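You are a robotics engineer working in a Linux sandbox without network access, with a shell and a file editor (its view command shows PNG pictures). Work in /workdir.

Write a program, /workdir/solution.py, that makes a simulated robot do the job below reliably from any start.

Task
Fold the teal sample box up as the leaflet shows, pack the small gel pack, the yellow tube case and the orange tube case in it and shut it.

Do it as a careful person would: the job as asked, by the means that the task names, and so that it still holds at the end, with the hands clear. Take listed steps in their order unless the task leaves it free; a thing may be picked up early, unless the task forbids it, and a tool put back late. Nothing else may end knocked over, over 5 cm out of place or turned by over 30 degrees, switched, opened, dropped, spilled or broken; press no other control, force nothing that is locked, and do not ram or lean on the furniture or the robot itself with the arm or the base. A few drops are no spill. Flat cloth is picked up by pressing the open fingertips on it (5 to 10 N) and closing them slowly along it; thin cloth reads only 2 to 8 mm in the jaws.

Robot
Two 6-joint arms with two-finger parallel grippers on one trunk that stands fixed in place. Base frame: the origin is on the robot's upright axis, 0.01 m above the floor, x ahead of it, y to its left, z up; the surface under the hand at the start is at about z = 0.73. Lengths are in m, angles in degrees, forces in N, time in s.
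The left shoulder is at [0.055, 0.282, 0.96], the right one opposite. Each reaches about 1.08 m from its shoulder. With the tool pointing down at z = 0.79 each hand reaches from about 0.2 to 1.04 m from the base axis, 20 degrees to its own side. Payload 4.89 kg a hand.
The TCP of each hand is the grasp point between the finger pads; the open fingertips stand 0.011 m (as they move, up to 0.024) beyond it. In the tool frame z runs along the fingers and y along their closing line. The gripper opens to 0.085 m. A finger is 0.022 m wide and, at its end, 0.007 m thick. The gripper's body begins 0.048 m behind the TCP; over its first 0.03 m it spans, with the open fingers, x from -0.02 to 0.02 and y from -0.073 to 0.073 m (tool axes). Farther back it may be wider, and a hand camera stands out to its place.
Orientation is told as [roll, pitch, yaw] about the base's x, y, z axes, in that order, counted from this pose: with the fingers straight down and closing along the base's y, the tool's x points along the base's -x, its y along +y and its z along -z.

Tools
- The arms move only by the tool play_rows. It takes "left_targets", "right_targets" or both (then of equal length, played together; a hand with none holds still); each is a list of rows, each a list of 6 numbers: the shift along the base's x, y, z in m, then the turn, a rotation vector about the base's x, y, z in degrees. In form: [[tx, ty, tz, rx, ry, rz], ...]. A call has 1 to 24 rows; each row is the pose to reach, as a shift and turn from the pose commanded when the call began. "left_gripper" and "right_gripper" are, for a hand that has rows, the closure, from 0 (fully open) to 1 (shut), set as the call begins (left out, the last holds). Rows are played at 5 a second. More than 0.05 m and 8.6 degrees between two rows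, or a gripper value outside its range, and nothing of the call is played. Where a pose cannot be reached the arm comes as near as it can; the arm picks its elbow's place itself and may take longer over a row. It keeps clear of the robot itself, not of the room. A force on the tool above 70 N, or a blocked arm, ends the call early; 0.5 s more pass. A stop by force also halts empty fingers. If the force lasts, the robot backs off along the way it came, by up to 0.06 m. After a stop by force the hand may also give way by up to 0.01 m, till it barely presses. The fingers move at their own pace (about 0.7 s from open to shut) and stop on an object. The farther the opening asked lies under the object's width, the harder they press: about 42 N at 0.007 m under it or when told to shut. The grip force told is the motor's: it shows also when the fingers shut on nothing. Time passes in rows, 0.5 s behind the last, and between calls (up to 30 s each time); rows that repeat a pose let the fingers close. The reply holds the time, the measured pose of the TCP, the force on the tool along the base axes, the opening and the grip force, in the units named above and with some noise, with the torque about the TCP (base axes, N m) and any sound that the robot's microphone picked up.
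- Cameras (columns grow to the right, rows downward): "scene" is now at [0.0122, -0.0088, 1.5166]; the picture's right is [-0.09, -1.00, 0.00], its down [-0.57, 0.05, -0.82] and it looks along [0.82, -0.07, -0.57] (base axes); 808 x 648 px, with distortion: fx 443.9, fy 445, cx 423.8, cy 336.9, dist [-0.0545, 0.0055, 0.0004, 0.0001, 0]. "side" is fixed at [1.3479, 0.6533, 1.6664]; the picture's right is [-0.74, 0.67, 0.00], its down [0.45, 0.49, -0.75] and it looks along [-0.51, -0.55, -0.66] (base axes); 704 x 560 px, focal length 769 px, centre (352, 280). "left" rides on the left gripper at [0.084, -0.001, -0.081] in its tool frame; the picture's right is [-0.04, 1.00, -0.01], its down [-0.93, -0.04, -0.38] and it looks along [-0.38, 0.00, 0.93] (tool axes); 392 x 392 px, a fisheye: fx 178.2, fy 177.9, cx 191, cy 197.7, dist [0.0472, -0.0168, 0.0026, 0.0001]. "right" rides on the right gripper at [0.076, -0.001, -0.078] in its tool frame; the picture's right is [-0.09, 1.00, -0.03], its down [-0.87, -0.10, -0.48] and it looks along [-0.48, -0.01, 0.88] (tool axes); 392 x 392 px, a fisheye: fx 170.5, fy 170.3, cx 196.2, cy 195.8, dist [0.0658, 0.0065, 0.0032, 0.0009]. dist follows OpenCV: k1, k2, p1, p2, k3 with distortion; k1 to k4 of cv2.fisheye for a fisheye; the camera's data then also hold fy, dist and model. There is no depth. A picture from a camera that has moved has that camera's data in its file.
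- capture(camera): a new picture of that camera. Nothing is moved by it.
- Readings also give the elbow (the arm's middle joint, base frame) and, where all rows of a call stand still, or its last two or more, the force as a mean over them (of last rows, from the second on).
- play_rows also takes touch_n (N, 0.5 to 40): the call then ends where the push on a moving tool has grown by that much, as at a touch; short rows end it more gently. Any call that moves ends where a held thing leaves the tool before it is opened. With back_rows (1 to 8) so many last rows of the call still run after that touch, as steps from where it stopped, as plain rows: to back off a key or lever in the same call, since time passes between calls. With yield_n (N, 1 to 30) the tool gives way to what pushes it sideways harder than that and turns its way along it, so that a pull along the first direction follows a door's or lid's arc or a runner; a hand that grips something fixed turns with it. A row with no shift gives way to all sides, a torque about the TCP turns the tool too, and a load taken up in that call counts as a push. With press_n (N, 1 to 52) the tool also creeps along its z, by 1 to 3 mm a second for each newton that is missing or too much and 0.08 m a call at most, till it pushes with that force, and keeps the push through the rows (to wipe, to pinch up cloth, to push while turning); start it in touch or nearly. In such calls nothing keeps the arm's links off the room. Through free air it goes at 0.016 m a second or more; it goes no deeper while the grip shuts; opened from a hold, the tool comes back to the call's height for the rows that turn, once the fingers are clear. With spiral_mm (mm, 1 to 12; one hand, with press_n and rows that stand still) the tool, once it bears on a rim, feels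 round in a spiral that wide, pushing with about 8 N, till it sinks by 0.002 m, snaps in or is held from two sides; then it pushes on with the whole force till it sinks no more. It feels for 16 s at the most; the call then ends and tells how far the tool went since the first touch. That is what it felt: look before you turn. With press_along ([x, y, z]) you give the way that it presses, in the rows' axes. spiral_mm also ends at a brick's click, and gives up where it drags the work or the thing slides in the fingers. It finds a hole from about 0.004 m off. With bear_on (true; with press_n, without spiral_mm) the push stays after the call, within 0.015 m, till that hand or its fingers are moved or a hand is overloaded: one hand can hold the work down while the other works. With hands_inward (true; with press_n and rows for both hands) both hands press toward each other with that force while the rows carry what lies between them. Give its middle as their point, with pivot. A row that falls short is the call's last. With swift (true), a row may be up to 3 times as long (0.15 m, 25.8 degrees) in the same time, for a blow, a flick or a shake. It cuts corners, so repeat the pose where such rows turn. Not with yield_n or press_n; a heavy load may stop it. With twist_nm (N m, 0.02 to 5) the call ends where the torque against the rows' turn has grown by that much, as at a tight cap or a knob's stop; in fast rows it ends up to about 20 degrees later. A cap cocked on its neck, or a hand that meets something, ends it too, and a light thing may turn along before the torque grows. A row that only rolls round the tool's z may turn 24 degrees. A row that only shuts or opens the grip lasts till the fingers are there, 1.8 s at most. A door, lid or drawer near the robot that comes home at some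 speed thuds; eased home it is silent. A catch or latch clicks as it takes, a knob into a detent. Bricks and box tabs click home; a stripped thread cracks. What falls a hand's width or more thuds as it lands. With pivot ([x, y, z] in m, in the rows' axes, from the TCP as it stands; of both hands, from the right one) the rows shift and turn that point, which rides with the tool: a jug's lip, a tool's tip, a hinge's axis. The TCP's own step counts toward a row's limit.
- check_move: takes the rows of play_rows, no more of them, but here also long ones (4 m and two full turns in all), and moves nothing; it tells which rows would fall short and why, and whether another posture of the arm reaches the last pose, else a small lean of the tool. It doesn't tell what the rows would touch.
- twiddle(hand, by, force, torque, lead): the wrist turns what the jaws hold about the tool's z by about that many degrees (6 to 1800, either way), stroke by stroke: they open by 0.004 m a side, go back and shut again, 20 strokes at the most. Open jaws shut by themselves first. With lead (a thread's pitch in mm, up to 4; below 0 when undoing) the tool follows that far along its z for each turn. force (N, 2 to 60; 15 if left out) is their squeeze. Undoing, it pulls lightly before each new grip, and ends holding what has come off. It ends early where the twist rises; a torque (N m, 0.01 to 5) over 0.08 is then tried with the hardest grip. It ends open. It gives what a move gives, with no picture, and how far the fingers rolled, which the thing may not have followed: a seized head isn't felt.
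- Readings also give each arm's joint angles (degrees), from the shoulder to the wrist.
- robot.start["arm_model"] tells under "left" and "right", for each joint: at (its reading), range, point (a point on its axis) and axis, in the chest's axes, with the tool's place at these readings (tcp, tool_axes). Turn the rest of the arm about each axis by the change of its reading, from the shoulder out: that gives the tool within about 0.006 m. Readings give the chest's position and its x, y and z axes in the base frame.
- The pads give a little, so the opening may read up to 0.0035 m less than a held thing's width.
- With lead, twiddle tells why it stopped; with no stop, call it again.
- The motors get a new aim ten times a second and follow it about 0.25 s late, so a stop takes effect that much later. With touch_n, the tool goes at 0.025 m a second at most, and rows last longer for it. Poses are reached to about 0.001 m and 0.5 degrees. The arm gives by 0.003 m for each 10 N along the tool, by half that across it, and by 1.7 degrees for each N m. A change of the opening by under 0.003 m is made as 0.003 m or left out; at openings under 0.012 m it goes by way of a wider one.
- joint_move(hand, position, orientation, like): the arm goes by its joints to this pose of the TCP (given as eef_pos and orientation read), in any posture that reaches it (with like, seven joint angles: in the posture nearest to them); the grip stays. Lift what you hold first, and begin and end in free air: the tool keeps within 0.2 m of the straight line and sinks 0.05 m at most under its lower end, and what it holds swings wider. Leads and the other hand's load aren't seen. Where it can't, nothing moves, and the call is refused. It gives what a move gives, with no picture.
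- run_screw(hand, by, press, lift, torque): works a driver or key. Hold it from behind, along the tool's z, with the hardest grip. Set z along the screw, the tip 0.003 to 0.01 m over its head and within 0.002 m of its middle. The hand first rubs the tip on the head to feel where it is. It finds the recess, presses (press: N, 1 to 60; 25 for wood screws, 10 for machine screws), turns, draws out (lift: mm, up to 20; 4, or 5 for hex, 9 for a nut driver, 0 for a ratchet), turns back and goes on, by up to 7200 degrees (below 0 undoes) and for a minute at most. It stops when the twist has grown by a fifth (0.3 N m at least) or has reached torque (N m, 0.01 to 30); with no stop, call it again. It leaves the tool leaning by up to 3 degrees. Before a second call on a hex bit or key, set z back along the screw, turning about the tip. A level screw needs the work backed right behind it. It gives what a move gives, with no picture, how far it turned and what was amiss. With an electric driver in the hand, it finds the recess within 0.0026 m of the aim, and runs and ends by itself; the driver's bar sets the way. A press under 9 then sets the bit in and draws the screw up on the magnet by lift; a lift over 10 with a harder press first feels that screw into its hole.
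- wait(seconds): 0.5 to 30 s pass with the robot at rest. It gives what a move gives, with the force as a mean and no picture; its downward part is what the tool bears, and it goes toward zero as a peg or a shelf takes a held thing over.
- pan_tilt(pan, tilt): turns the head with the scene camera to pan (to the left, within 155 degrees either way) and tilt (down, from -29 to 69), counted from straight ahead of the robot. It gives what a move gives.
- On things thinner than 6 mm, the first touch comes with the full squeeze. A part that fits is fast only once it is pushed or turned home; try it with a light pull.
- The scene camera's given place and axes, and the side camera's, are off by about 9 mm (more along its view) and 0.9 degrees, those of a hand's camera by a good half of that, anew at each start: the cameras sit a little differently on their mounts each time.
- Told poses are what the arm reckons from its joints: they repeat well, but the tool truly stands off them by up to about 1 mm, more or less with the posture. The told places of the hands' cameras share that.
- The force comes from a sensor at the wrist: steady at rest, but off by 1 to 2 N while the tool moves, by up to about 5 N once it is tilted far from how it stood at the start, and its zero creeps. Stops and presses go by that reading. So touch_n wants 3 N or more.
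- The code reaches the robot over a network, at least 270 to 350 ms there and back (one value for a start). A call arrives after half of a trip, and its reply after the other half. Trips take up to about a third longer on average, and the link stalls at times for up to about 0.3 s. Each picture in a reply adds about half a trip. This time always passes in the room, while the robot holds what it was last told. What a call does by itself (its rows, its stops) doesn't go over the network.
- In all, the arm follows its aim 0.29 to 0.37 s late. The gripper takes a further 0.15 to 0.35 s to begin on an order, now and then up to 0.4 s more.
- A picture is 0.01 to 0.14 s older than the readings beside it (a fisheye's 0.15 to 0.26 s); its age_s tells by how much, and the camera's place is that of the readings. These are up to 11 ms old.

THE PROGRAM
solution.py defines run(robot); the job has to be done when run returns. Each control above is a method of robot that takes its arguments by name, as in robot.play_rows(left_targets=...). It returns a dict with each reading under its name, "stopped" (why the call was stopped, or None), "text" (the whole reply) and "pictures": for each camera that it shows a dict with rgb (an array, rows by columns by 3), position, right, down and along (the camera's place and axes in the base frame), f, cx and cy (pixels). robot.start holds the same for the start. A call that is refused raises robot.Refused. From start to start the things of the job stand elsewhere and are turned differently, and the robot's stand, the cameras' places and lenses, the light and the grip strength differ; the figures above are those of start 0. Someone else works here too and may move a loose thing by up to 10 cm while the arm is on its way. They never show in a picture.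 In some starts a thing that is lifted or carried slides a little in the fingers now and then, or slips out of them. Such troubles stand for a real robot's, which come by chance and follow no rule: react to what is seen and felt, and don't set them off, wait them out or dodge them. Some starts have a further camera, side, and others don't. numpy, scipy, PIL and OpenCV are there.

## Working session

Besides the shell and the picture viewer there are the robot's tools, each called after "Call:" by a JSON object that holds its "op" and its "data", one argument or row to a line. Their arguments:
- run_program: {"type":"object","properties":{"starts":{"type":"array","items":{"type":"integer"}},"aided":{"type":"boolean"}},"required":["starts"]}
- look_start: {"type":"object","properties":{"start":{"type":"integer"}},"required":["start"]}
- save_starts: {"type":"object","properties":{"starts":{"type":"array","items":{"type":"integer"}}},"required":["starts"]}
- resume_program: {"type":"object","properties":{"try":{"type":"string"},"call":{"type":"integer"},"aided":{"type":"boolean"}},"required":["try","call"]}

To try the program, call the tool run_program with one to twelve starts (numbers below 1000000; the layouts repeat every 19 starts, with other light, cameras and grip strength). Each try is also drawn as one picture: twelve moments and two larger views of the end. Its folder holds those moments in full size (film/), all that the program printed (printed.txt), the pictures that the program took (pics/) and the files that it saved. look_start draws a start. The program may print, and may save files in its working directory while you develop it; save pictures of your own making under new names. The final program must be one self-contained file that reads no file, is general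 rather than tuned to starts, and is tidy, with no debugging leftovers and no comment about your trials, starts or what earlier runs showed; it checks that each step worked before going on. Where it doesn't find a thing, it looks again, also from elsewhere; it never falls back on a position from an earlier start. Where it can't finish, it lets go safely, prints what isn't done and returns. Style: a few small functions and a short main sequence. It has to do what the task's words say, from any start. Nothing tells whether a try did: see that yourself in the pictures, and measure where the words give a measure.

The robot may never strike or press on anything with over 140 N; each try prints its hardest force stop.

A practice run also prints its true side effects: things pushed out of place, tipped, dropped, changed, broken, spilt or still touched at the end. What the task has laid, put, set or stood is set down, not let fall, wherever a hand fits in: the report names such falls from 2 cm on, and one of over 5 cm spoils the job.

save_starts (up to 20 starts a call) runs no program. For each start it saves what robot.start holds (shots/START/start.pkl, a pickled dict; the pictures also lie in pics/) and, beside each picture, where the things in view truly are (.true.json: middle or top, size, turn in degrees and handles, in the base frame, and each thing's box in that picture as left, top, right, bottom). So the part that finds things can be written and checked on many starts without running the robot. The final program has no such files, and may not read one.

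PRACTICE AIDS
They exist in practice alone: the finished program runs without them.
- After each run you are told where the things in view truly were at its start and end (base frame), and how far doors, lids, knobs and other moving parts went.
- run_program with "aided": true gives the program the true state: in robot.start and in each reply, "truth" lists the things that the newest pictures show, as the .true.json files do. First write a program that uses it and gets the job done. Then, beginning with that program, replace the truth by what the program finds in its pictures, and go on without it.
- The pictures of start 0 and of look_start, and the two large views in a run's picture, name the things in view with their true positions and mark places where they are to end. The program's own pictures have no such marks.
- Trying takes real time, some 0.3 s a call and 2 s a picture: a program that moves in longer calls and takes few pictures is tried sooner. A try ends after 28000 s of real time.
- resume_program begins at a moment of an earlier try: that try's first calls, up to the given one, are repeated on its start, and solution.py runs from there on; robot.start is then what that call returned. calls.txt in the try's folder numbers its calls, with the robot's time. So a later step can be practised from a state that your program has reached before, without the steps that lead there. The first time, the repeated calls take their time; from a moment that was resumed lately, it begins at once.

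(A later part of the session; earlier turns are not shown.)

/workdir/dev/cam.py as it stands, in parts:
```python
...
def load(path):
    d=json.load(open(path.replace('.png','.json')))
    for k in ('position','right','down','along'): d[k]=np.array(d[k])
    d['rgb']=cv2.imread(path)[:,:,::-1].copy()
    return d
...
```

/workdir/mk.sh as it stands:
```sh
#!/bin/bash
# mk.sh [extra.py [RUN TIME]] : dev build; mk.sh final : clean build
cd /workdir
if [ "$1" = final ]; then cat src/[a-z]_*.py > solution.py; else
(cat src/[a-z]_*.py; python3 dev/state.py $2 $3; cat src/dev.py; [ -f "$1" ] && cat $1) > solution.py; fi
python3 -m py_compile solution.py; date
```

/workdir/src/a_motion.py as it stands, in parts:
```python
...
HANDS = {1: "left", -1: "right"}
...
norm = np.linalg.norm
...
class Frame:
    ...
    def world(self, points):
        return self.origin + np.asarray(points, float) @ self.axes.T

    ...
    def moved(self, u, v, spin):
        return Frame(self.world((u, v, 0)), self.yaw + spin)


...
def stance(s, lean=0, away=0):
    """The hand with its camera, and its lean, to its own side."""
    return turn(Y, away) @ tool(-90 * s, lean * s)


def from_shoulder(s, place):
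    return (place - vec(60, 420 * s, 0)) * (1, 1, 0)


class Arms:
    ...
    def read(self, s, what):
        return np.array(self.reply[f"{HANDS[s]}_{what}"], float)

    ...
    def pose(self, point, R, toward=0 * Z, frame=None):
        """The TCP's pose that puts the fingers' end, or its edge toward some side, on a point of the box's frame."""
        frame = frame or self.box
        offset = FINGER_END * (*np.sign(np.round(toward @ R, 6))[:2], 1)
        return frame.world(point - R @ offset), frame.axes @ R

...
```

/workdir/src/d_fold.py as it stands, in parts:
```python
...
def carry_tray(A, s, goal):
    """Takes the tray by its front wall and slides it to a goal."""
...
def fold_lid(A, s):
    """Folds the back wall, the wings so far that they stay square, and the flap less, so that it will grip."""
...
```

```bash
cd /workdir && cat src/d_fold.py
```

```text
# ---------------------------------------------------------------- folding

def check(worked, fault):
    if not worked:
        raise Trouble(fault)


def aside(A, s, u=0):
    return A.pose((u, 160 * s, 100), stance(s))


def hold(A, s, u, v, newtons=35):
    """Presses the card onto the table; v counts toward the hand's own side."""
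    A.bear(s, A.pose((u, s * v, 3), stance(s, 24), -Z), newtons)


def fold_plane(A, s, hinge, out, lean=0):
    """Poses with the edge of the fingers that faces a crease so far out from it and so high."""
    R = stance(s, 0, -lean) if out[1] else tool(0, s * lean)
    return lambda far, z: A.pose(vec(*hinge, z) + far * out, R, -out - Z)


def lift_edge(A, s, at, length, outline):
    """Presses the fingers against the cut edge of a flat panel and takes that edge up with them."""
    A.move({s: [at(length + 5, 75)]}, rest=2)
    look(A, outline)
    r = length - 6
    A.move({s: [(*at(length + 5, 8), 25), (*at(length + 5, -2), 5), (*at(r, -2), 4)]})
    heights = [z for z in (1.7, 6, 12, 20, 28, 45, 60) if z < 0.8 * r] + [0.85 * r]
    A.move({s: [at(np.sqrt(r * r - z * z), z) for z in heights]})


def crease(A, s, at, length, end, outline, dwell=2):
    """Raises a panel and bends it on to the angle end, from which it springs back by about half."""
    def push(angles):
        r = length - 9.5
        return [at(length * c + 1.5 * n, length * n - 9.5) if c > 0.01 else at(r * c + 1.5 * n, 1.5 + r * n - 1.5 * c)
                for c, n in map(cs, angles)]

    for _ in range(3):
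        lift_edge(A, s, at, length, outline)
        A.move({s: [at(length - 6, 0.7 * length), at(length + 5, length / 2), at(length + 5, length / 6)]}, rest=4)
        if A.felt(s, push((25, 40, 55, 70, 90))) > 1.2:
            A.move({s: push(np.linspace(90, end, 6))}, rest=dwell)
            return A.move({s: push(np.linspace(end, 0.55 * end, 5)) + [at(35, 35), at(35, 75)]})
    raise Trouble("a panel does not come up")


def fold_ear(A, s, way):
    """Turns a side's back ear (way 1) in square, or its front ear (-1) so that it will lean on the front wall."""
    def push(angles):
        for angle in angles:
            c, n = cs(angle)
            off = 1.5 + 11 * abs(c) + 9 * abs(n)
            yield at(58 + r * c + off * n, 95 - r * n + off * c, np.interp(angle, (40, 100, 130, 170), (8, 24, 24, 12)))

    at = lambda u, v, z: A.pose((way * u, s * v, z), stance(s))
    r, end = (34, 165) if way > 0 else (38, 125)
    A.move({s: [at(58 + r, 135, 60), at(58 + r, 135, 8)]}, step=30, rest=4)
    check(A.felt(s, list(push(range(-10, 91, 20)))) > 0.0, "an ear does not turn in")
    A.move({s: list(push(np.linspace(90, end, 5)))}, rest=3)
    A.move({s: [at(25, 58, 25), at(25, 62, 75), at(25, 135, 75)]}, step=35)


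def fold_sides(A, s):
    """Raises both sides and turns their four ears in; hand s is left holding the box down."""
    for holder, v in ((s, 15), (-s, 42)):
        hold(A, holder, 0, v)
        A.rise(-holder)
        crease(A, -holder, fold_plane(A, -holder, (0, -91.5 * holder), -holder * Y), 45, 158, ENDS, dwell=35)
    for way in (1, -1):
        fold_ear(A, s, way)
    hold(A, s, 40, 15)
    A.rise(-s)
    for way in (1, -1):
        fold_ear(A, -s, way)


def front_point(wall, roll, r):
    """A point on the inner wall's outer face, r from its crease, for angles of the front wall and of its roll."""
    along = lambda angle: vec(-cs(angle)[0], cs(angle)[1])
    return (vec(-61.5, 1.5) + 45 * along(wall) + 7 * along(wall + roll / 2)
            + r * along(wall + roll) + 1.5 * along(wall + roll - 90))


def raise_front(A, s, push):
    """Raises the front wall once, so that it stays half way up."""
    at = fold_plane(A, s, (-61.5, 0), -X)
    for _ in range(3):
        lift_edge(A, s, at, 95, ENDS)
        A.move({s: [at(70, 74), at(100, 60), push(-165, 60), (*push(-165, 9), 20)]}, rest=4)
        way = [push(*front_point(a, min(20, 2 * a - 30), 44) - (0, 19)) for a in (17, 25, 35, 45, 55, 65, 75, 85)]
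        raised = A.felt(s, way) > 1.2
        A.move({s: [push(*front_point(a, 10, 44) - (0, 19)) for a in (70, 55, 42)]})
        if raised:
            return
    raise Trouble("the front wall does not come up")


def pinch_side(A, s):
    at = lambda v, z: A.pose((15, s * v, z), tool(180))
    A.rise(s)
    A.move({s: [at(60, 80), at(97, 65), (*at(97, 8), 25)]}, opening=40)
    A.move({s: [at(91.5, 6)]}, step=3, opening=0, rest=4)
    check(0.001 < A.read(s, "width") < 0.007, "the side is not in the fingers")
    look(A, LID)


def roll_front(A, s):
    """Hand s raises the front wall and rolls it over the ears, while the other hand keeps a side upright."""
    push = lambda u, z, away=-8, face=X: A.pose((u, 11 * s, z - 2), stance(s, 10, away), face - Z)
    raise_front(A, s, push)
    pinch_side(A, -s)
    A.move({s: [push(*front_point(a, 15, 44) - (0, 19)) for a in (55, 70, 85)]})
    A.move({s: [push(*front_point(90, roll, 26)) for roll in (35, 55, 75, 90)]}, step=4)
    A.move({s: [push(*p, -X) for p in ((-32.5, 48, 0), (-31, 42, 5), (-31.5, 35, 10), (-34, 28, 15))]}, step=3)


def lock_front(A, s):
    """Hand s pushes the inner wall's foot home and presses on its top till both tabs click into the floor."""
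    at = lambda u, z: A.pose((u, 10 * s, z), stance(s, 22, 8), -X - Z)
    A.clicks = 0
    A.move({s: [at(-33, 22), at(-36, 13), at(-37, 7), at(-37, 0)]}, step=3)
    A.grip(-s, 20)
    A.move({-s: [A.pose((15, -91.5 * s, 58), tool(180, -8 * s))]})
    A.move({-s: [A.pose((20, -95 * s, 70), tool(150 * s, -12 * s)), A.pose((20, -30 * s, 66), stance(-s, 24))]},
           opening=0)
    hold(A, -s, 25, 14, 50)
    for newtons in (40, 48, 55):
        for u in range(-42, -97, -6):
            if A.move({s: [at(u, np.interp(u, (-42, -48, -66), (3, 5, 8)))]}) or A.force(s)[0] > newtons:
                break
        A.move({s: [(*at(-40, 10), 12), at(-35, 75), aside(A, s)]}, rest=2)
        look(A, LID)
        A.bear(s, A.pose((-58, 10 * s, 48), stance(s, 22), -Z), 20)
        A.rise(s)
        if A.clicks >= 2:
            return
        A.move({s: [at(-15, 75), (*at(-15, 5), 20), (*at(-37, 3), 8)]})
    raise Trouble("the inner wall's tabs do not click home")


def carry_tray(A, s, goal):
    """Takes the tray by its front wall and slides it to a goal."""
    at = lambda z: A.pose((-58, 0, z), stance(s, 22))
    A.move({hand: [aside(A, hand, -40)] for hand in HANDS}, rest=2)
    look(A, tray_outline)
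    A.move({s: [at(75), (*at(14), 25)]}, opening=36)
    check(7.5 < A.grip(s, 6) < 13, "the front wall is not in the fingers")
    A.box = goal
    A.move({s: [at(14.5)]}, step=15)
    A.grip(s, 30)
    A.rise(s)
    A.grip(s, 0)


def fold_back_wall(A, s):
    """With the lid held down, hand s tips the tray up about the back wall's crease and lets it back to rest."""
    at = lambda angle, r: A.pose((61.5 - r * cs(angle)[0], 0, 1.5 + r * cs(angle)[1]), tool(), X)
    for r in (123.5, 122, 120.5):
        A.move({s: [at(28, 160)]}, rest=4)
        look(A, tray_outline)
        way = [(*at(15, 136), 20), (*at(16, r), 4)] + [at(angle, r) for angle in (16, 18, 22, *range(29, 102, 8))]
        tipped = A.felt(s, way) > 3
        A.move({s: [at(angle, r + 2) for angle in range(95, 46, -8)] + [at(47, 165)]})
        if tipped:
            return A.move({s: [aside(A, s, -40)]})
    raise Trouble("the back wall does not fold")


def fold_lid(A, s):
    """Folds the back wall, the wings so far that they stay square, and the flap less, so that it will grip."""
    wing = lambda hand: crease(A, hand, fold_plane(A, hand, (172, 87 * hand), hand * Y, 15), 36, 185, LID)
    hold(A, -s, 165, 8)
    fold_back_wall(A, s)
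    wing(s)
    crease(A, s, fold_plane(A, s, (220, 34 * s), X, 28), 36, 110, LID)
    hold(A, s, 172, 45)
    A.rise(-s)
    wing(-s)
    A.move({-s: [aside(A, -s, 100)]})
    A.move({s: [A.pose((61.5 + 110.5 * c - 3 * n, 45 * s, 110.5 * n + 3 * c), stance(s, 24), -Z)
                for c, n in map(cs, range(0, 81, 8))]}, step=16)


def fold_box(A):
    home = A.home
    s = 1 if home.yaw > np.degrees(np.arctan2(home.origin[1], home.origin[0])) else -1  # its wrist can turn right round
    fold_sides(A, s)
    roll_front(A, -s)
    lock_front(A, -s)
    A.rise(s)
    s, stretch = far_hand(A)
    carry_tray(A, s, home.moved(-np.clip(stretch - 875, 85, 125), 0, 0))
    fold_lid(A, s)
    carry_tray(A, s, home.moved(-65, 0, 0))


def far_hand(A):
    """The hand that best reaches behind the lid, and how far its wrist would be from its shoulder there."""
    stretch = {s: norm(from_shoulder(s, A.box.world((275, 150 * s, 0)))) for s in HANDS}
    return min(stretch.items(), key=lambda item: item[1])
```

```bash
cd /workdir && cat src/e_pack.py src/f_shut.py src/g_main.py
```

```text
# ---------------------------------------------------------------- packing

def over(A, frame, height):
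    """The pose that grips a thing lying at a frame, raised by a height."""
    return A.pose((0, 0, 5 + height), tool(), frame=frame)


def sightings(A, name, camera):
    """What a camera takes for this thing between the table's front edge and the leaflet."""
    seen = spot(View(A, camera), name, A.box.origin[2], A.box.origin, 480)
    return [thing for thing in seen if abs(thing.frame.origin[0] - A.home.origin[0]) < 255]


def follow(A, s, name, thing):
    """Takes a hand over a thing, again if it turns out to lie elsewhere. None if it is not there."""
    for _ in range(4):
        middle = A.box.yaw - 20 * s
        thing = thing._replace(frame=Frame(thing.frame.origin, middle + (thing.frame.yaw - middle + 90) % 180 - 90))
        p, R = over(A, thing.frame, 90)
        if norm(p - A.aim[s][0]) < 10 and A.read(s, "width") > 0.08:
            return thing
        A.move({s: [(p, R)]}, opening=85, rest=3)
        seen = spot(View(A, HANDS[s]), name, A.box.origin[2], thing.frame.origin, 180)
        if not seen:
            return None
        thing = seen[0]


def find(A, name):
    """Looks for a thing, from other places too if need be, and takes the nearer hand over it."""
    for place in ((480, 400), (640, 330), (450, 180)):
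        park(A, *place)
        for camera in A.mounts:
            for guess in sightings(A, name, camera)[:1]:
                s = 1 if A.box.local(guess.frame.origin)[1] > 0 else -1
                thing = follow(A, s, name, guess)
                if thing:
                    return s, thing
                park(A, *place)
    raise Trouble(f"the {name} is not found")


def holding(A, s):
    return A.read(s, "grasp_force") > 4 and A.read(s, "width") > 0.014


def grasp(A, s, thing):
    """Goes down round a thing and shuts the fingers just far enough to hold it. True if they do."""
    A.move({s: [over(A, thing.frame, 50)]}, opening=thing.width + 10, rest=2)
    if not A.move({s: [over(A, thing.frame, 0)]}, touch_n=5):
        for opening in np.arange(thing.width - 5, 12, -3.5):
            A.grip(s, opening)
            if A.read(s, "grasp_force") > 12:
                return True
    return False


def set_down(A, s, place):
    """Lowers what a hand holds till it lies at a place, and lets go of it."""
    if not A.move({s: [over(A, place, 8)]}, touch_n=5):
        A.move({s: [over(A, place, -0.5)]}, step=2, touch_n=4)


def release(A, s, width):
    A.grip(s, width)
    A.rise(s, 95)


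def corners(thing):
    return thing.frame.world([(a * thing.length / 2, b * thing.width / 2, 0) for a, b in product((1, -1), repeat=2)])


def make_room(A):
    """Moves things aside that lie where the fingers have to come down beside the flat box."""
    places = A.box.world([(u, s * v, 0) for s in HANDS for u, v in ((-96, 135), (0, 153), (60, 140), (92, 140))])

    def in_the_way(thing, shift=0 * Y, margin=16):
        gaps = abs(thing.frame.local(places - shift))[:, :2] - (thing.length / 2, thing.width / 2)
        return (gaps < margin).all(1).any()

    park(A)
    for name, _ in product(THINGS, range(3)):
        if any(map(in_the_way, sightings(A, name, "scene")[:1])):
            s, thing = find(A, name)
            shift = next(d for d in np.outer(range(0, 200, 5), s * A.box.axes[:, 1]) if not in_the_way(thing, d, 26))
            if grasp(A, s, thing):
                place = Frame(thing.frame.origin + shift, thing.frame.yaw)
                A.move({s: [over(A, thing.frame, 8), over(A, place, 8)]}, step=10)
                set_down(A, s, place)
            release(A, s, thing.width + 10)
            park(A)


def pack_one(A, name, lane):
    """Lays a thing lengthwise in the tray, at the v that lane gives for its width, and tells where it lies."""
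    for _ in range(5):
        s, thing = find(A, name)
        place = lambda: Frame(A.box.world((5, lane(thing.width), 3)), A.box.yaw)
        if grasp(A, s, thing) and not A.move({s: [over(A, thing.frame, 62), over(A, place(), 59)]}, step=25, rest=2):
            look(A, tray_outline)
            A.move({s: [over(A, place(), 59)]}, step=25)
            if holding(A, s):
                set_down(A, s, place())
        release(A, s, thing.width + 4)
        A.move({s: []}, opening=85, rest=4)
        look(A, tray_outline)
        for laid in spot(View(A, HANDS[s]), name, A.box.origin[2] + 3, A.box.origin, 150)[:1]:
            u, v, _ = place().local(corners(laid)).T
            if max(abs(u)) < 52 and max(abs(v)) < thing.width / 2 + 6:
                return thing.width
    raise Trouble(f"the {name} does not come to lie in the box")


def pack(A):
    """One thing goes to each side, clear of the wings' way, and the last one between them."""
    first, second, third = THINGS
    left = pack_one(A, first, lambda width: 76 - width / 2)
    right = pack_one(A, second, lambda width: width / 2 - 76)
    pack_one(A, third, lambda width: (right - left) / 2)


# ---------------------------------------------------------------- shutting

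def lid_point(lid, r, flap=0, down=0):
    """A point on the outer face, r along the lid and then down the flap, with the back wall upright."""
    along = lambda angle: vec(-cs(angle)[1], 0, cs(angle)[0])
    return vec(61.5, 0, 46.5) + r * along(lid) + down * along(lid + flap) + 1.5 * along(lid + flap - 90)


def on_lid(A, s, lid):
    away = np.interp(lid, (0, 45, 68, 90), (0, 22, 22, 0))
    return A.pose(lid_point(lid, 80) + 22 * s * Y, tool(0, 25 * s, away), -X - Z)


def swing_lid(A, s):
    """Hand s brings the lid over till its wings are between the sides, while the other holds the tray down."""
    behind = lambda u, z: A.pose((u, 22 * s, z), tool(0, 25 * s, -5), -X - Z)
    guard = lambda u, z: A.pose((u, -8 * s, z), tool(0, -20 * s, -35), -X - Z)
    A.move({s: [A.pose((120, 170 * s, 190), tool(0, 25 * s))], -s: [guard(-58, 110)]}, opening=0, rest=2)
    look(A, tray_outline)
    A.bear(-s, guard(-58.5, 48), 22)
    A.move({s: [behind(222, 165), (*behind(222, 45), 25)]})
    A.move({s: [behind(61.5 + 160 * c, 160 * n - 30) for c, n in map(cs, (28, 36, 45, 55, 65, 75, 85, 90))]})
    A.move({s: [on_lid(A, s, lid) for lid in (10, 20, 30, 40, 48)]}, step=8, rest=2)
    check(norm(A.force(s)) < 15, "a wing has not gone inside")
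    A.rise(-s, 65)
    A.move({-s: [guard(-110, 70), guard(-110, 110)]})


def tuck_flap(A, s):
    """The other hand bends the flap in while hand s lowers the lid, so that it passes inside the front wall."""
    on_flap = lambda lid, flap, down: A.pose(lid_point(lid, 113.5, flap, down) - 8 * s * Y, tool(0, -20 * s, -20), X - Z)
    A.move({s: [on_lid(A, s, lid) for lid in (56, 63)]}, step=8)
    A.move({-s: [on_flap(63, 15, 28)] + [(*on_flap(63, flap, 28), 6) for flap in (35, 50, 65, 80, 95, 108)]})
    for lid, flap, down in ((68, 108, 27), (72, 107, 25), (77, 100, 17)):
        A.move({s: [on_lid(A, s, lid)], -s: [on_flap(lid, flap, down)]})
        check(norm(A.force(s)) < 20, "the flap has not gone inside")
    A.move({-s: [A.pose((-110, -8 * s, 70), tool(0, -20 * s, -35)), A.pose((-110, -150 * s, 90), tool())]})


def shut_box(A):
    s = far_hand(A)[0]
    park(A)
    swing_lid(A, s)
    tuck_flap(A, s)
    for seconds in (4, 15, 30):
        A.move({s: [on_lid(A, s, lid) for lid in (82, 88, 95)]}, step=4)
        A.robot.wait(seconds=seconds)
        A.rise(s, 70)
        A.move({s: []}, rest=15)
        if A.felt(s, [(*on_lid(A, s, 87.5), 5)]) < 0.8:
            return
    raise Trouble("the lid does not stay down")


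# ---------------------------------------------------------------- the job

def withdraw(A):
    """Sets down what is still held and takes both hands clear."""
    for s in HANDS:
        if holding(A, s):
            A.move({s: [(A.aim[s][0] - 80 * Z, A.aim[s][1])]}, step=3, touch_n=4)
        if A.read(s, "width") > 0.001:
            A.grip(s, 1000 * A.read(s, "width") + 12)
        A.rise(s, 180)
    park(A)


def run(robot):
    A = Arms(robot)
    steps = [("finding the box", survey), ("making room", make_room), ("folding the box", fold_box),
             ("packing it", pack), ("shutting it", shut_box)]
    try:
        while steps:
            steps[0][1](A)
            steps.pop(0)
    except (Trouble, robot.Refused) as trouble:
        print(f"Stopped because {trouble}. Not done: {', '.join(name for name, _ in steps)}.")
    try:
        withdraw(A)
    except (Trouble, robot.Refused) as trouble:
        print(f"The hands could not be taken clear: {trouble}.")
```

```bash
cd /workdir && cat src/b_vision.py src/c_look.py src/dev.py
```

```text
# ---------------------------------------------------------------- seeing

TEAL = (0, 20)
THINGS = {"small gel pack": (48, 24), "yellow tube case": (263, 22), "orange tube case": (212, 29)}
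BLUR = 0.8  # how far a colour seems to reach beyond its thing
MOUNT_ERROR = {"scene": (9, 0.9), "left": (5, 0.5), "right": (5, 0.5)}
Thing = namedtuple("Thing", "frame length width")


def edge_points(*lines):
    """Points and outward normals along lines (u, v, u, v, z) that have the card on their right."""
    points, normals = [], []
    for u0, v0, u1, v1, z in lines:
        length = np.hypot(u1 - u0, v1 - v0)
        n = int(length / 7) + 2
        points += list(np.linspace((u0, v0, z), (u1, v1, z), n))
        normals += [vec(v0 - v1, u1 - u0, 0) / length] * n
    return np.array(points), np.array(normals)


def flat_outline(*lines):
    """The outline of card that lies flat, from the lines of its left half; it is the same for any eye."""
    edges = edge_points(*[(*line, 3) for line in lines], *[(u1, -v1, u0, -v0, 3) for u0, v0, u1, v1 in lines])
    return lambda eye: edges


def tray_outline(eye):
    """The outline of the tray's three walls: the foot of those that face the eye, the top of the others."""
    left, right = [(93, 1.5) if s * eye[1] > 93 else (90, 46.5) for s in HANDS]
    return edge_points((-63, -84, -63, 84, 1.5 if eye[0] < -63 else 47),
                       (-50, left[0], 50, *left), (50, -right[0], -50, -right[0], right[1]))


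LID_LINES = (160, 123, 195, 123), (202.3, 114, 209.5, 95), (226, 79, 250, 72), (256, 64, 256, 4)
FRONT_LINES = (-156.4, 4, -156.4, 28), (-156.4, 73, -156.4, 80), (-150, 87, -124, 88)
SIDE_LINES = (-116.3, 100, -116.3, 120), (-94, 135, -62, 135), (-54, 136.5, 54, 136.5), (64, 134.5, 88, 134.5)
LID, ENDS = flat_outline(*LID_LINES), flat_outline(*LID_LINES, *FRONT_LINES)
BLANK = flat_outline(*LID_LINES, *FRONT_LINES, *SIDE_LINES)


class View:
    """A picture, as hues without the camera's colour cast, and the camera that took it."""

    def __init__(self, A, camera):
        self.camera, self.mounts = camera, A.mounts
        self.data = A.robot.capture(camera=camera)["pictures"][camera]
        red, green, blue = np.moveaxis(np.log(np.asarray(self.data["rgb"], float) + 20), -1, 0)
        chroma = green - red + 1j * (blue - green)
        grey = chroma[(abs(chroma) < 0.3) & (green > np.log(90))]
        self.chroma = chroma - np.median(grey.real) - 1j * np.median(grey.imag)

    def eye(self):
        """The camera's place and axes, with the error of its mount taken out."""
        axes = np.column_stack([self.data[k] for k in ("right", "down", "along")])
        error = self.mounts[self.camera]
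        return 1000 * vec(*self.data["position"]) + axes @ error[:3], axes @ turn(error[3:], 1)

    def sees(self, hue, points):
        """How surely, from 0 to 1, the picture shows this hue (middle, spread) at points of the base frame."""
        c, (eye, axes) = self.data, self.eye()
        x, y, z = np.moveaxis((points - eye) @ axes, -1, 0)
        r = np.hypot(x, y) + 1e-9
        t, k = (np.arctan2(r, z), c["dist"]) if c["model"] == "fisheye" else (r / z, c["dist"][:2])
        scale = t * np.polyval([*k[::-1], 1], t * t) / r
        alike = abs(np.angle(self.chroma / complex(*cs(hue[0])), deg=True)) < hue[1]
        sure = alike * np.clip((abs(self.chroma) - 0.1) / 0.3, 0, 1)
        return map_coordinates(sure, [c["fy"] * y * scale + c["cy"], c["f"] * x * scale + c["cx"]], order=1)


def search_box(view, box, outline, reach, spin):
    """The place near box at which the outline has most teal inside it and least outside."""
    points, normals = (part[::2] for part in outline(box.local(view.eye()[0])))
    shifts = np.arange(-reach, reach + 1, 12)
    places = [box.moved(*step) for step in product(shifts, shifts, np.arange(-spin, spin + 1, 6))]
    teal = view.sees(TEAL, np.array([place.world([points - 10 * normals, points + 10 * normals]) for place in places]))
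    return places[np.argmax((teal[:, 0] * (1 - teal[:, 1])).sum(1))]


def edge_rays(view, box, outline, width):
    """Where the teal ends within width of the outline: the outline's points and normals, and rays to those ends."""
    eye, axes = view.eye()
    points, normals = outline(box.local(eye))
    teal = view.sees(TEAL, box.world(points + np.linspace(-width, width, 33)[:, None, None] * normals))
    beyond = width * (2 * (teal > 0.5).mean(0) - 1) - BLUR
    rays = box.world(points + normals * beyond[:, None]) - eye
    clear = (teal[:3].min(0) > 0.6) & (teal[-3:].max(0) < 0.2) & (-rays[:, 2] > 0.5 * norm(rays, axis=1))
    return points[clear], normals[clear], rays[clear] @ axes


def fit_box(A, views, outline, widths, cameras=()):
    """Fits the box's place, and the mounts of these cameras, to the outline. True if enough of it fits."""
    def misses(x):
        A.box, out = first.moved(*x[:3]), []
        A.mounts.update({c: e * np.repeat(MOUNT_ERROR[c], 3) for c, e in zip(cameras, x[3:].reshape(-1, 6))})
        for view, (points, normals, rays) in zip(views, found):
            eye, axes = view.eye()
            eye, rays = A.box.local(eye), rays @ axes.T @ A.box.axes
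            out += [((eye + rays * (points - eye)[:, 2:] / rays[:, 2:] - points) * normals).sum(1)]
        return np.concatenate(out + [x[:3] / 100, x[3:]])

    first, x = A.box, np.zeros(3 + 6 * len(cameras))
    for width in widths:
        found = [edge_rays(view, A.box, outline, width) for view in views]
        x = least_squares(misses, x, loss="cauchy", f_scale=width / 5).x
        miss = misses(x)[:-len(x)]
    fitting = np.concatenate([normals for _, normals, _ in found])[abs(miss) < 2]
    return len(fitting) > 0.7 * len(miss) and (fitting[:, :2] ** 2).sum(0).min() > 6 * max(1, len(cameras)) ** 2


def spot(view, name, table, near, reach):
    """The things of this one's colour and size that the view shows within reach of a place, likeliest first."""
    steps = np.arange(-reach, reach, 1.5)
    grid = np.stack(np.broadcast_arrays(near[0] + steps[:, None], near[1] + steps, table + 19), -1)
    mask = cv2.morphologyEx(np.uint8(view.sees(THINGS[name], grid) > 0.25), cv2.MORPH_OPEN, np.ones((3, 3)))
    count, labels = cv2.connectedComponents(cv2.dilate(mask, cv2.getStructuringElement(cv2.MORPH_ELLIPSE, (27, 27))))
    eye, found = view.eye()[0], []
    for label in range(1, count):
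        top = cv2.convexHull(np.float32(grid[(labels == label) & (mask > 0), :2]))
        foot = np.float32(eye[:2] + (top - eye[:2]) * (eye[2] - table - 2) / (eye[2] - table - 19))
        area, shape = cv2.intersectConvexConvex(top, foot)
        if area > 900:
            middle, sides, yaw = cv2.minAreaRect(shape)
            if 50 < max(sides) < 105 and min(sides) < 60:
                found += [Thing(Frame((*middle, table), yaw + 90 * (sides[1] > sides[0])), max(sides), min(sides))]
    return sorted(found, key=lambda thing: abs(thing.length - 76) + abs(thing.width - 38))


def park(A, x=480, y=400):
    """Takes both hands high and to the sides, out of the head camera's view of the table."""
    base = Frame((0, 0, 0), 0)
    A.move({s: [A.pose((x, y * s, 960), stance(s), frame=base)] for s in HANDS}, opening=0, rest=2)


def survey(A):
    """Finds the flat box, feels for the table's height and works out how the three cameras sit."""
    for tilt in (47, 52, 42):
        A.robot.pan_tilt(pan=0, tilt=tilt)
        park(A)
        A.mounts.update({camera: np.zeros(6) for camera in A.mounts})
        A.box = search_box(View(A, "scene"), Frame((700, 0, A.box.origin[2]), 0), BLANK, 264, 54)
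        A.move({1: [A.pose((0, 0, 50), stance(1))]}, rest=1)
        if not A.move({1: [A.pose((0, 0, -21), stance(1))]}, step=3, touch_n=4):
            continue
        A.box.origin[2] = A.measured(1)[0][2] - FINGER_END[2] - 3
        A.rise(1)
        park(A)
        views = [View(A, "scene")]
        A.box = search_box(views[0], A.box, BLANK, 120, 30)
        for yaw in (-90, 45):
            A.move({s: [A.pose((50, 145 * s, 150), tool(yaw * s))] for s in HANDS}, rest=3)
            views += [View(A, camera) for camera in HANDS.values()]
        if fit_box(A, views, BLANK, (60, 40, 25, 15, 9, 6, 5), list(A.mounts)):
            A.home = A.box
            return
    raise Trouble("the flat box is not found")


def look(A, outline):
    """Brings the box's place up to date."""
    for _ in range(2):
        last, views = A.box, [View(A, camera) for camera in A.mounts]
        if fit_box(A, views, outline, (16, 9, 5)):
            return
        A.box = search_box(views[0], last, outline, 132, 36)
        if fit_box(A, views, outline, (20, 12, 7, 5)):
            return
        A.box = last
    raise Trouble("the box is lost from sight")




# ---- development only
import inspect, json
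LOG = open('log.txt', 'w'); AIMS = open('aims.txt', 'w')
def log(*a): print(*a, file=LOG, flush=True)
SHORT = {'left side':'LS','right side':'RS','left front ear':'LFE','right front ear':'RFE','left back ear':'LBE','right back ear':'RBE','front wall':'FW','wall top':'WT','inner wall':'IW','back wall':'BW','lid':'LID','left lid wing':'LW','right lid wing':'RW','lid flap':'FL'}
PTS = {('', 'centre'):(0,0),(' left side','pivot'):(0,91.5),(' right side','pivot'):(0,-91.5),(' front wall','pivot'):(-61.5,0),(' back wall','pivot'):(61.5,0)}
LIDPTS = {(' lid','centre'):(163.4,0),(' lid','pivot'):(106.5,0),(' lid flap','pivot'):(220,0),(' left lid wing','pivot'):(163.4,87),(' right lid wing','pivot'):(163.4,-87)}
KNOWN = ('time_s','left_','right_','chest','head pan','left joints','right joints')
def things(r): return {t['name']: t for t in r.get('truth', [])}
def true_frame(r, pts=PTS):
    th = things(r)
    ks = [k for k in pts if 'teal sample box' + k[0] in th]
    if len(ks) < 2: return None
    a = np.array([[*pts[k], 1.5] for k in ks]); b = 1000 * np.array([th['teal sample box' + k[0]][k[1]] for k in ks])
    P, Q = a - a.mean(0), b - b.mean(0)
    yaw = np.degrees(np.arctan2((P[:,0]*Q[:,1]-P[:,1]*Q[:,0]).sum(), (P[:,:2]*Q[:,:2]).sum()))
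    return Frame(b.mean(0) - turn(Z, yaw) @ a.mean(0), yaw)
def fmt(v, d=1): return '(' + ' '.join('%.*f' % (d, x) for x in v) + ')'
PREV = {}
def caller():
    fs = [f for f in inspect.stack()[2:8] if not f.function.startswith(('_', '<'))]
    return '/'.join(f.function for f in fs[:2][::-1]) if fs[0].function in ('felt', 'grip', 'bear', 'rise', 'look') else fs[0].function
def show(A, note, hands):
    r = A.reply; th = things(r); b = th.get('teal sample box')
    bs = '' if not b else 'box%s y%.0f t%.0f' % (fmt(A.box.local(1000 * np.array(b['centre'])), 0), (b['yaw'] + 180 - A.box.yaw) % 180 - 90, b['tilt'])
    bs = bs.replace('-0', '0')
    if PREV.get('bs') == bs: bs = ''
    else: PREV['bs'] = bs
    now = {v: round(th['teal sample box ' + k]['now']) for k, v in SHORT.items() if 'teal sample box ' + k in th}
    ch = ' '.join('%s%d' % kv for kv in now.items() if abs(PREV.get(kv[0], 0) - kv[1]) > 1); PREV.update({k: v for k, v in now.items() if abs(PREV.get(k, 0) - v) > 1})
    def hand(s):
        p, R = A.measured(s); w = 1000 * A.read(s, 'width')
        return '%s%s F%s%s' % (HANDS[s][0].upper(), fmt(A.box.local(p + 24 * R[:, 2]), 0), fmt(A.force(s)), ' w%.1f g%.0f' % (w, A.read(s, 'grasp_force')) if w > 0.5 else '')
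    log('%5.1f %s' % (r['time_s'], note), *map(hand, hands), bs, ch, *[l[:130].replace('the force on the tool changed by as much as was asked; the commanded pose now lies', 'touch') for l in r['text'].splitlines() if not l.startswith(KNOWN)])
def state(A):
    d = {k: v for k, v in vars(A).items() if isinstance(v, (int, float))}
    print(json.dumps([A.reply['time_s'], dict(d, aim=[x.tolist() for s in HANDS for x in A.aim[s][:2]], box=[A.box.origin.tolist(), float(A.box.yaw)], home=[A.home.origin.tolist(), float(A.home.yaw)], mounts={k: v.tolist() for k, v in A.mounts.items()})]), file=AIMS, flush=True)
_move, _felt, _fit, _spot, _init = Arms.move, Arms.felt, fit_box, spot, Arms.__init__
def _m(A, ways, *a, **k):
    try: return _move(A, ways, *a, **k)
    finally: show(A, caller(), list(ways)); state(A)
def _f(A, *a):
    f = _felt(A, *a); log('      felt %.2f' % f); return f
def _b(A, views, outline, widths, cameras=()):
    last = A.box; ok = _fit(A, views, outline, widths, cameras)
    T = true_frame(A.reply, LIDPTS if outline is LID else PTS if outline is tray_outline else {**PTS, **LIDPTS}); c = (180 if outline is LID else 0, 0, 0)
    log('      fit', ok, [len(edge_rays(v, A.box, outline, 5)[0]) for v in views], 'moved', fmt([*(last.local(A.box.world(c)) - c)[:2], A.box.yaw - last.yaw]), 'ERR ' + fmt([*(T.local(A.box.world(c)) - c), A.box.yaw - T.yaw]) if T else '', *[fmt(A.mounts[c]) for c in cameras]); state(A)
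    return ok
def _s(view, name, *a):
    f = _spot(view, name, *a); t = things(CUR[0].reply).get(name)
    log('      spot', view.camera, name[:3], *['%s y%.0f %.0fx%.1f' % (fmt(CUR[0].box.local(q.frame.origin)[:2], 0), (q.frame.yaw - CUR[0].box.yaw + 90) % 180 - 90, q.length, q.width) for q in f],
        'ERR ' + fmt(f[0].frame.local(1000 * np.array(t['centre']))) + (' y%.1f %s' % ((t['yaw'] - f[0].frame.yaw + 45) % 90 - 45, fmt(1000 * np.array(t['size']), 0)) if 'yaw' in t else '') if t and f else '')
    return f
CUR = []
def _i(A, robot):
    _init(A, robot); CUR[:] = [A]
    if STATE:
        v = [np.array(x) for x in STATE['aim']]
        vars(A).update(STATE); A.home = Frame(*STATE['home'])
        A.aim, A.box, A.mounts = {1: (v[0], v[1]), -1: (v[2], v[3])}, Frame(*STATE['box']), {k: np.array(x) for k, x in STATE['mounts'].items()}
Arms.move, Arms.felt, fit_box, spot, Arms.__init__ = _m, _f, _b, _s, _i
```

```bash
cd /workdir && cat dev/dry.py dev/state.py lg.sh && python3 -c "
import json
t=json.load(open('dev/truebox.json'))
for k in list(t)[:19]: print(k,t[k])"
```

```text
"""Dry run of src/: IK, joint limits and hand-to-hand clearance, with perfect vision. usage: dry.py start..."""
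import sys, os, pickle, glob, json, inspect, numpy as np
sys.path.insert(0,'/workdir/dev')
from ik import Arm
from scipy.spatial.transform import Rotation as Ro
T0=np.diag([-1.,1,-1])
def spheres(w):
    h=w/2; S=[]
    for sg in (1,-1):
        for d,y,r in ((6,h+2,7),(18,h+3,9),(32,h+5,11),(50,h*.8+17,15),(68,h*.5+32,17),(88,h*.25+45,19),(110,36,20)):
            S.append((0,sg*y,24-d,r))
    S+=[(0,0,24-95,24),(0,0,24-125,38),(0,0,24-155,40),(0,0,24-195,46),(0,0,24-245,58),(0,0,24-290,58),(84,0,-92,24),(65,0,-120,20),(-40,0,-140,20)]
    return np.array(S,float)
class Refused(Exception): pass
class Mock:
    Refused=Refused
    def __init__(s,start):
        s.start=start; s.t=0; s.n=0; s.pics=0; s.worst={}
        s.p={h:(1000*np.array(start[h+'_eef_pos']),Ro.from_euler('xyz',start[h+'_orientation'],degrees=True).as_matrix()@T0) for h in('left','right')}
        s.w={h:1000*start[h+'_width'] for h in s.p}; s.arm={h:Arm(start,h) for h in s.p}
    def reply(s):
        r=dict(s.start,time_s=s.t,stopped=None,text='click click')
        for h,(p,R) in s.p.items():
            r[h+'_eef_pos']=p/1000; r[h+'_orientation']=Ro.from_matrix(R@T0.T).as_euler('xyz',degrees=True); r[h+'_width']=s.w[h]/1000; r[h+'_ft_force']=[60,0,60]; r[h+'_grasp_force']=20
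        return r
    def note(s,k,v,who):
        if v<s.worst.get((k,who),(1e9,))[0]: s.worst[k,who]=(v,s.extra)
    def play_rows(s,**k):
        p0=dict(s.p); n=max(len(k.get(h+'_targets',[])) for h in p0); w0=dict(s.w)
        f=sys._getframe(2)
        while f.f_code.co_name in('felt','grip','bear','rise','hold'): f=f.f_back
        who='%s:%d'%(f.f_code.co_name,f.f_lineno)
        for h in p0:
            if h+'_gripper' in k: s.w[h]=85*(1-k[h+'_gripper'])
        for i in range(n):
            for h in p0:
                if h+'_targets' in k:
                    r=np.array(k[h+'_targets'][i]); s.p[h]=(p0[h][0]+1000*r[:3],Ro.from_rotvec(r[3:],degrees=True).as_matrix()@p0[h][1])
                    if i%2==0 or i==n-1:
                        a=s.arm[h]; q,e=a.ik(*s.p[h]); s.extra=h[0]
                        if e>1: s.note('FAIL',-e,who)
                        else: a.q=q; s.note('elbow',np.degrees(q[2]),who); s.note('roll',175-abs(np.degrees(q[5])),who)
            C={}
            for h,(p,R) in s.p.items():
                S=spheres(max(s.w[h],w0[h]) if i<5 else s.w[h]); C[h]=(p+S[:,:3]@R.T,S[:,3])
            D=np.linalg.norm(C['left'][0][:,None]-C['right'][0],axis=2)-C['left'][1][:,None]-C['right'][1]
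            s.extra=tuple(map(int,np.unravel_index(D.argmin(),D.shape))); s.note('clear',D.min(),who)
        s.t+=n/5+.9; s.n+=1
        return s.reply()
    def wait(s,seconds): s.t+=seconds; return s.reply()
LIM={'FAIL':0,'elbow':float(os.environ.get('ELBOW',30)),'roll':10,'clear':float(os.environ.get('LIMIT',20))}
tb=json.load(open('/workdir/dev/truebox.json'))
for arg in sys.argv[1:]:
    m={}; exec(compile(''.join(open(f).read() for f in sorted(glob.glob('/workdir/src/[a-z]_*.py'))),'sol','exec'),m)
    k=arg if ',' not in arg else '0'
    R=Mock(pickle.load(open('/workdir/shots/%s/start.pkl'%k,'rb')))
    T=np.array(tb[k] if ',' not in arg else eval(arg)); A=m['Arms'](R); A.box=A.home=m['Frame'](1000*T[:3]-[0,0,1.5],T[3])
    m['look']=m['check']=lambda *a:None; m['norm']=np.linalg.norm
    felt=m['Arms'].felt; m['Arms'].felt=lambda A,*a:felt(A,*a)+(0 if sys._getframe(1).f_code.co_name=='shut_box' else 9)
    m['park'](A); m['fold_box'](A); m['shut_box'](A)
    print(arg,'calls',R.n,'time %.0f'%R.t,*['| %s %s %.0f %s'%(k,w,v,x) for (k,w),(v,x) in R.worst.items() if v<LIM[k]])
import sys, glob, json
st=None
if len(sys.argv)>2:
    run=sorted(glob.glob('/workdir/runs/%s*'%sys.argv[1]))[-1]
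    t=float(sys.argv[2])
    calls=[l.split() for l in open(run+'/calls.txt')]
    c=min(calls,key=lambda c:abs(float(c[1])-t))
    try:
        rows=[json.loads(l) for l in open(run+'/aims.txt')]
        r=min(rows,key=lambda r:abs(r[0]-t))
        if abs(r[0]-t)<0.2: st=r[1]
    except FileNotFoundError: pass
    print(run,'call',c[0],'state',st is not None,file=sys.stderr)
print('STATE =',repr(st))
#!/bin/bash
cd /workdir; date; for d in $(ls -d runs/* | tail -${1:-1}); do echo $d; cat $d/log.txt; done
0 [0.7555049324679451, 0.012643127538672277, 0.7319861105726038, -10.4103771928286]
1 [0.7012979937888545, 0.08392716102409123, 0.7329871053264778, -30.439418023261258]
2 [0.7089850605695996, 0.043792427694706995, 0.7389861105726045, 37.106173103208285]
3 [0.6098268893935196, 0.04570722303234814, 0.7350213657687162, 4.775258527082783]
4 [0.7216075836224258, 0.016053751414945167, 0.7419840053357862, 6.916745030772547]
5 [0.6424027907187305, 0.024651102741023737, 0.7399846657134286, -2.9272362933443765]
6 [0.6671583173593904, -0.0009199551053298335, 0.7379875963745546, -17.71467840252665]
7 [0.7584519370365591, -0.12205879909441078, 0.73598586831367, -11.974703547165815]
8 [0.6210192747123545, 0.009538669450436767, 0.7470234409007419, 16.068475498808894]
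9 [0.724062671151193, -0.017246003025076936, 0.7510220614299675, -8.381943470722021]
10 [0.7011040471378246, 0.04122575990395491, 0.7459875767290176, 4.725088981185253]
11 [0.6573550957036753, 0.036317855487053026, 0.7359877477525485, -20.70294735587736]
12 [0.7492075248317245, 0.02287821426578142, 0.7439824153470928, -8.567921392578267]
13 [0.7062475745625502, 0.14438708663302388, 0.7500206485023735, -8.562606515298762]
14 [0.6385288220127584, 0.11497023226663242, 0.74998731516904, -4.464787147444144]
15 [0.5919640528925157, 0.09327278979884833, 0.7470258712034205, 11.878975454624099]
16 [0.6506660356234956, 0.20771892418813556, 0.747020910062351, 25.989239775993322]
17 [0.707330679789817, 0.02689993312577083, 0.7489871179233742, 16.2115352783706]
18 [0.6926132063459974, 0.14358226194420706, 0.7390219019537202, 6.363117341111092]
```

View /workdir/start0/pics/000_scene.png

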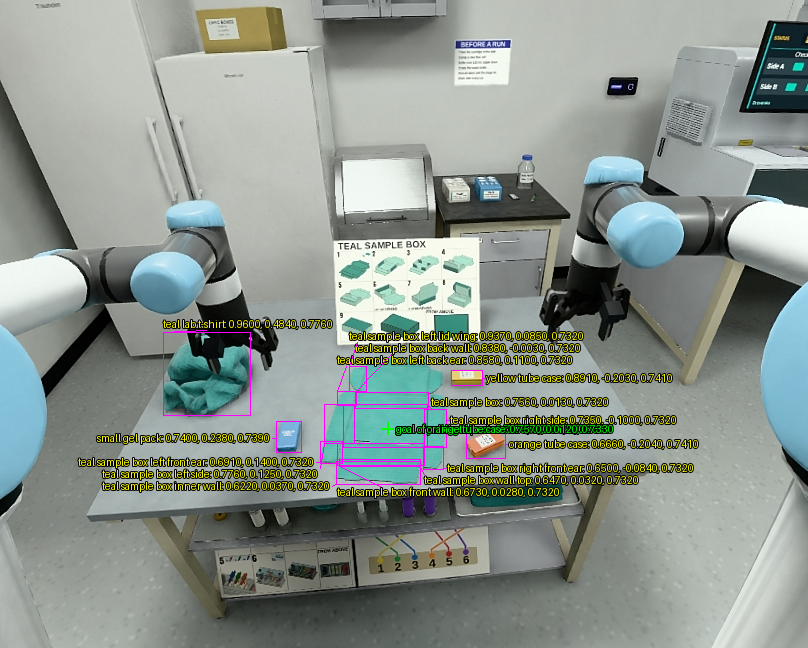

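```bash
cd /workdir && python3 - <<'E'
import re
p='src/d_fold.py'; s=open(p).read()
s=s.replace('''def hold(A, s, u, v, newtons=35):''','''def too_far(A, s, u, v):
    """By how much a wrist over this place would be beyond easy reach; v counts toward the hand's own side."""
    return norm(from_shoulder(s, A.home.world((u, s * v, 0)))) - 885


def far_hand(A):
    """The hand that best reaches behind the lid."""
    return min(HANDS, key=lambda s: too_far(A, s, 285, 150))


def hold(A, s, u, v, newtons=35):''')
s=s.replace('''    """Presses the card onto the table; v counts toward the hand's own side."""''','''    """Presses the card onto the table."""''')
s=s.replace('''    at = lambda u, v, z: A.pose((way * u, s * v, z), stance(s))
''','''    R = stance(s, 0, -np.clip(too_far(A, s, 105 * way, 50) / 5, 0, 14))
    at = lambda u, v, z: A.pose((way * u, s * v, z), R)
''')
i=s.index('    s, stretch = far_hand(A)')
s=s[:i]+'''    s = far_hand(A)
    carry_tray(A, s, np.clip(max(too_far(A, s, 285, 150), too_far(A, -s, 165, 116)), 85, 125))
    fold_lid(A, s)
    carry_tray(A, s, np.clip(too_far(A, s, 185, 135), 65, 100))


'''
s=s.replace('''def carry_tray(A, s, goal):
    """Takes the tray by its front wall and slides it to a goal."""''','''def carry_tray(A, s, nearer):
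    """Takes the tray by its front wall and slides it till it stands so much nearer than the flat box lay."""''')
s=s.replace("    A.box = goal\n","    A.box = A.home.moved(-nearer, 0, 0)\n")
open(p,'w').write(s)
p='src/f_shut.py'; s=open(p).read()
s=s.replace("far_hand(A)[0]","far_hand(A)")
open(p,'w').write(s)
E
(python3 dev/dry.py 0 7 2 1 &  python3 dev/dry.py 16 "0.78,0,0.735,0" 12 15; wait)
```

```text
0 calls 123 time 323 | clear roll_front:449 15 (22, 17) | clear lock_front:461 10 (4, 0) | clear lock_front:466 17 (0, 4)
7 calls 123 time 323 | elbow roll_front:449 24 l | clear roll_front:449 15 (22, 17) | clear lock_front:461 10 (4, 0) | clear lock_front:466 16 (0, 4)
2 calls 123 time 323 | clear roll_front:449 15 (17, 22) | clear lock_front:461 10 (7, 11) | clear lock_front:466 19 (11, 7)
1 calls 123 time 323 | clear roll_front:449 15 (22, 17) | clear lock_front:461 10 (4, 0) | clear lock_front:466 19 (0, 4)
16 calls 123 time 323 | clear roll_front:449 15 (17, 22) | clear lock_front:461 10 (7, 11) | clear lock_front:466 17 (11, 7)
0.78,0,0.735,0 calls 123 time 324 | elbow lift_edge:357 22 l | elbow lift_edge:360 24 l | elbow crease:374 25 l | elbow <lambda>:59 29 l | elbow crease:377 26 l | roll pinch_side:436 9 r | roll pinch_side:437 9 r | clear roll_front:449 15 (22, 17) | roll lock_front:457 9 r | roll lock_front:458 7 r | clear lock_front:461 10 (4, 0) | clear lock_front:466 16 (0, 4) | elbow swing_lid:673 11 l | FAIL swing_lid:673 -95 l
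12 calls 123 time 323 | clear roll_front:449 15 (22, 17) | clear lock_front:461 10 (4, 0) | clear lock_front:466 17 (0, 4)
15 calls 123 time 321 | clear roll_front:449 15 (17, 22) | clear lock_front:461 10 (7, 11) | clear lock_front:466 17 (11, 7)
```

```bash
cd /workdir && sed -i 's/too_far(A, s, 185, 135)/too_far(A, s, 205, 135)/' src/d_fold.py && (python3 dev/dry.py "0.78,0,0.735,0" 13 &  python3 dev/dry.py 18 9; wait) | cut -c1-400; ./mk.sh
```

```text
18 calls 123 time 321 | clear roll_front:449 15 (22, 17) | clear lock_front:461 10 (4, 0) | clear lock_front:466 16 (0, 4)
9 calls 123 time 322 | clear roll_front:449 15 (22, 17) | clear lock_front:461 10 (4, 0) | clear lock_front:466 16 (0, 4)
0.78,0,0.735,0 calls 123 time 323 | elbow lift_edge:357 22 l | elbow lift_edge:360 24 l | elbow crease:374 25 l | elbow <lambda>:59 29 l | elbow crease:377 26 l | roll pinch_side:436 9 r | roll pinch_side:437 9 r | clear roll_front:449 15 (22, 17) | roll lock_front:457 9 r | roll lock_front:458 7 r | clear lock_front:461 10 (4, 0) | clear lock_front:466 16 (0, 4) | elbow swing_lid:673 20 l
13 calls 123 time 322 | clear roll_front:449 15 (22, 17) | clear lock_front:461 10 (4, 0) | clear lock_front:466 17 (0, 4)
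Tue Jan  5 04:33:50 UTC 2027
```

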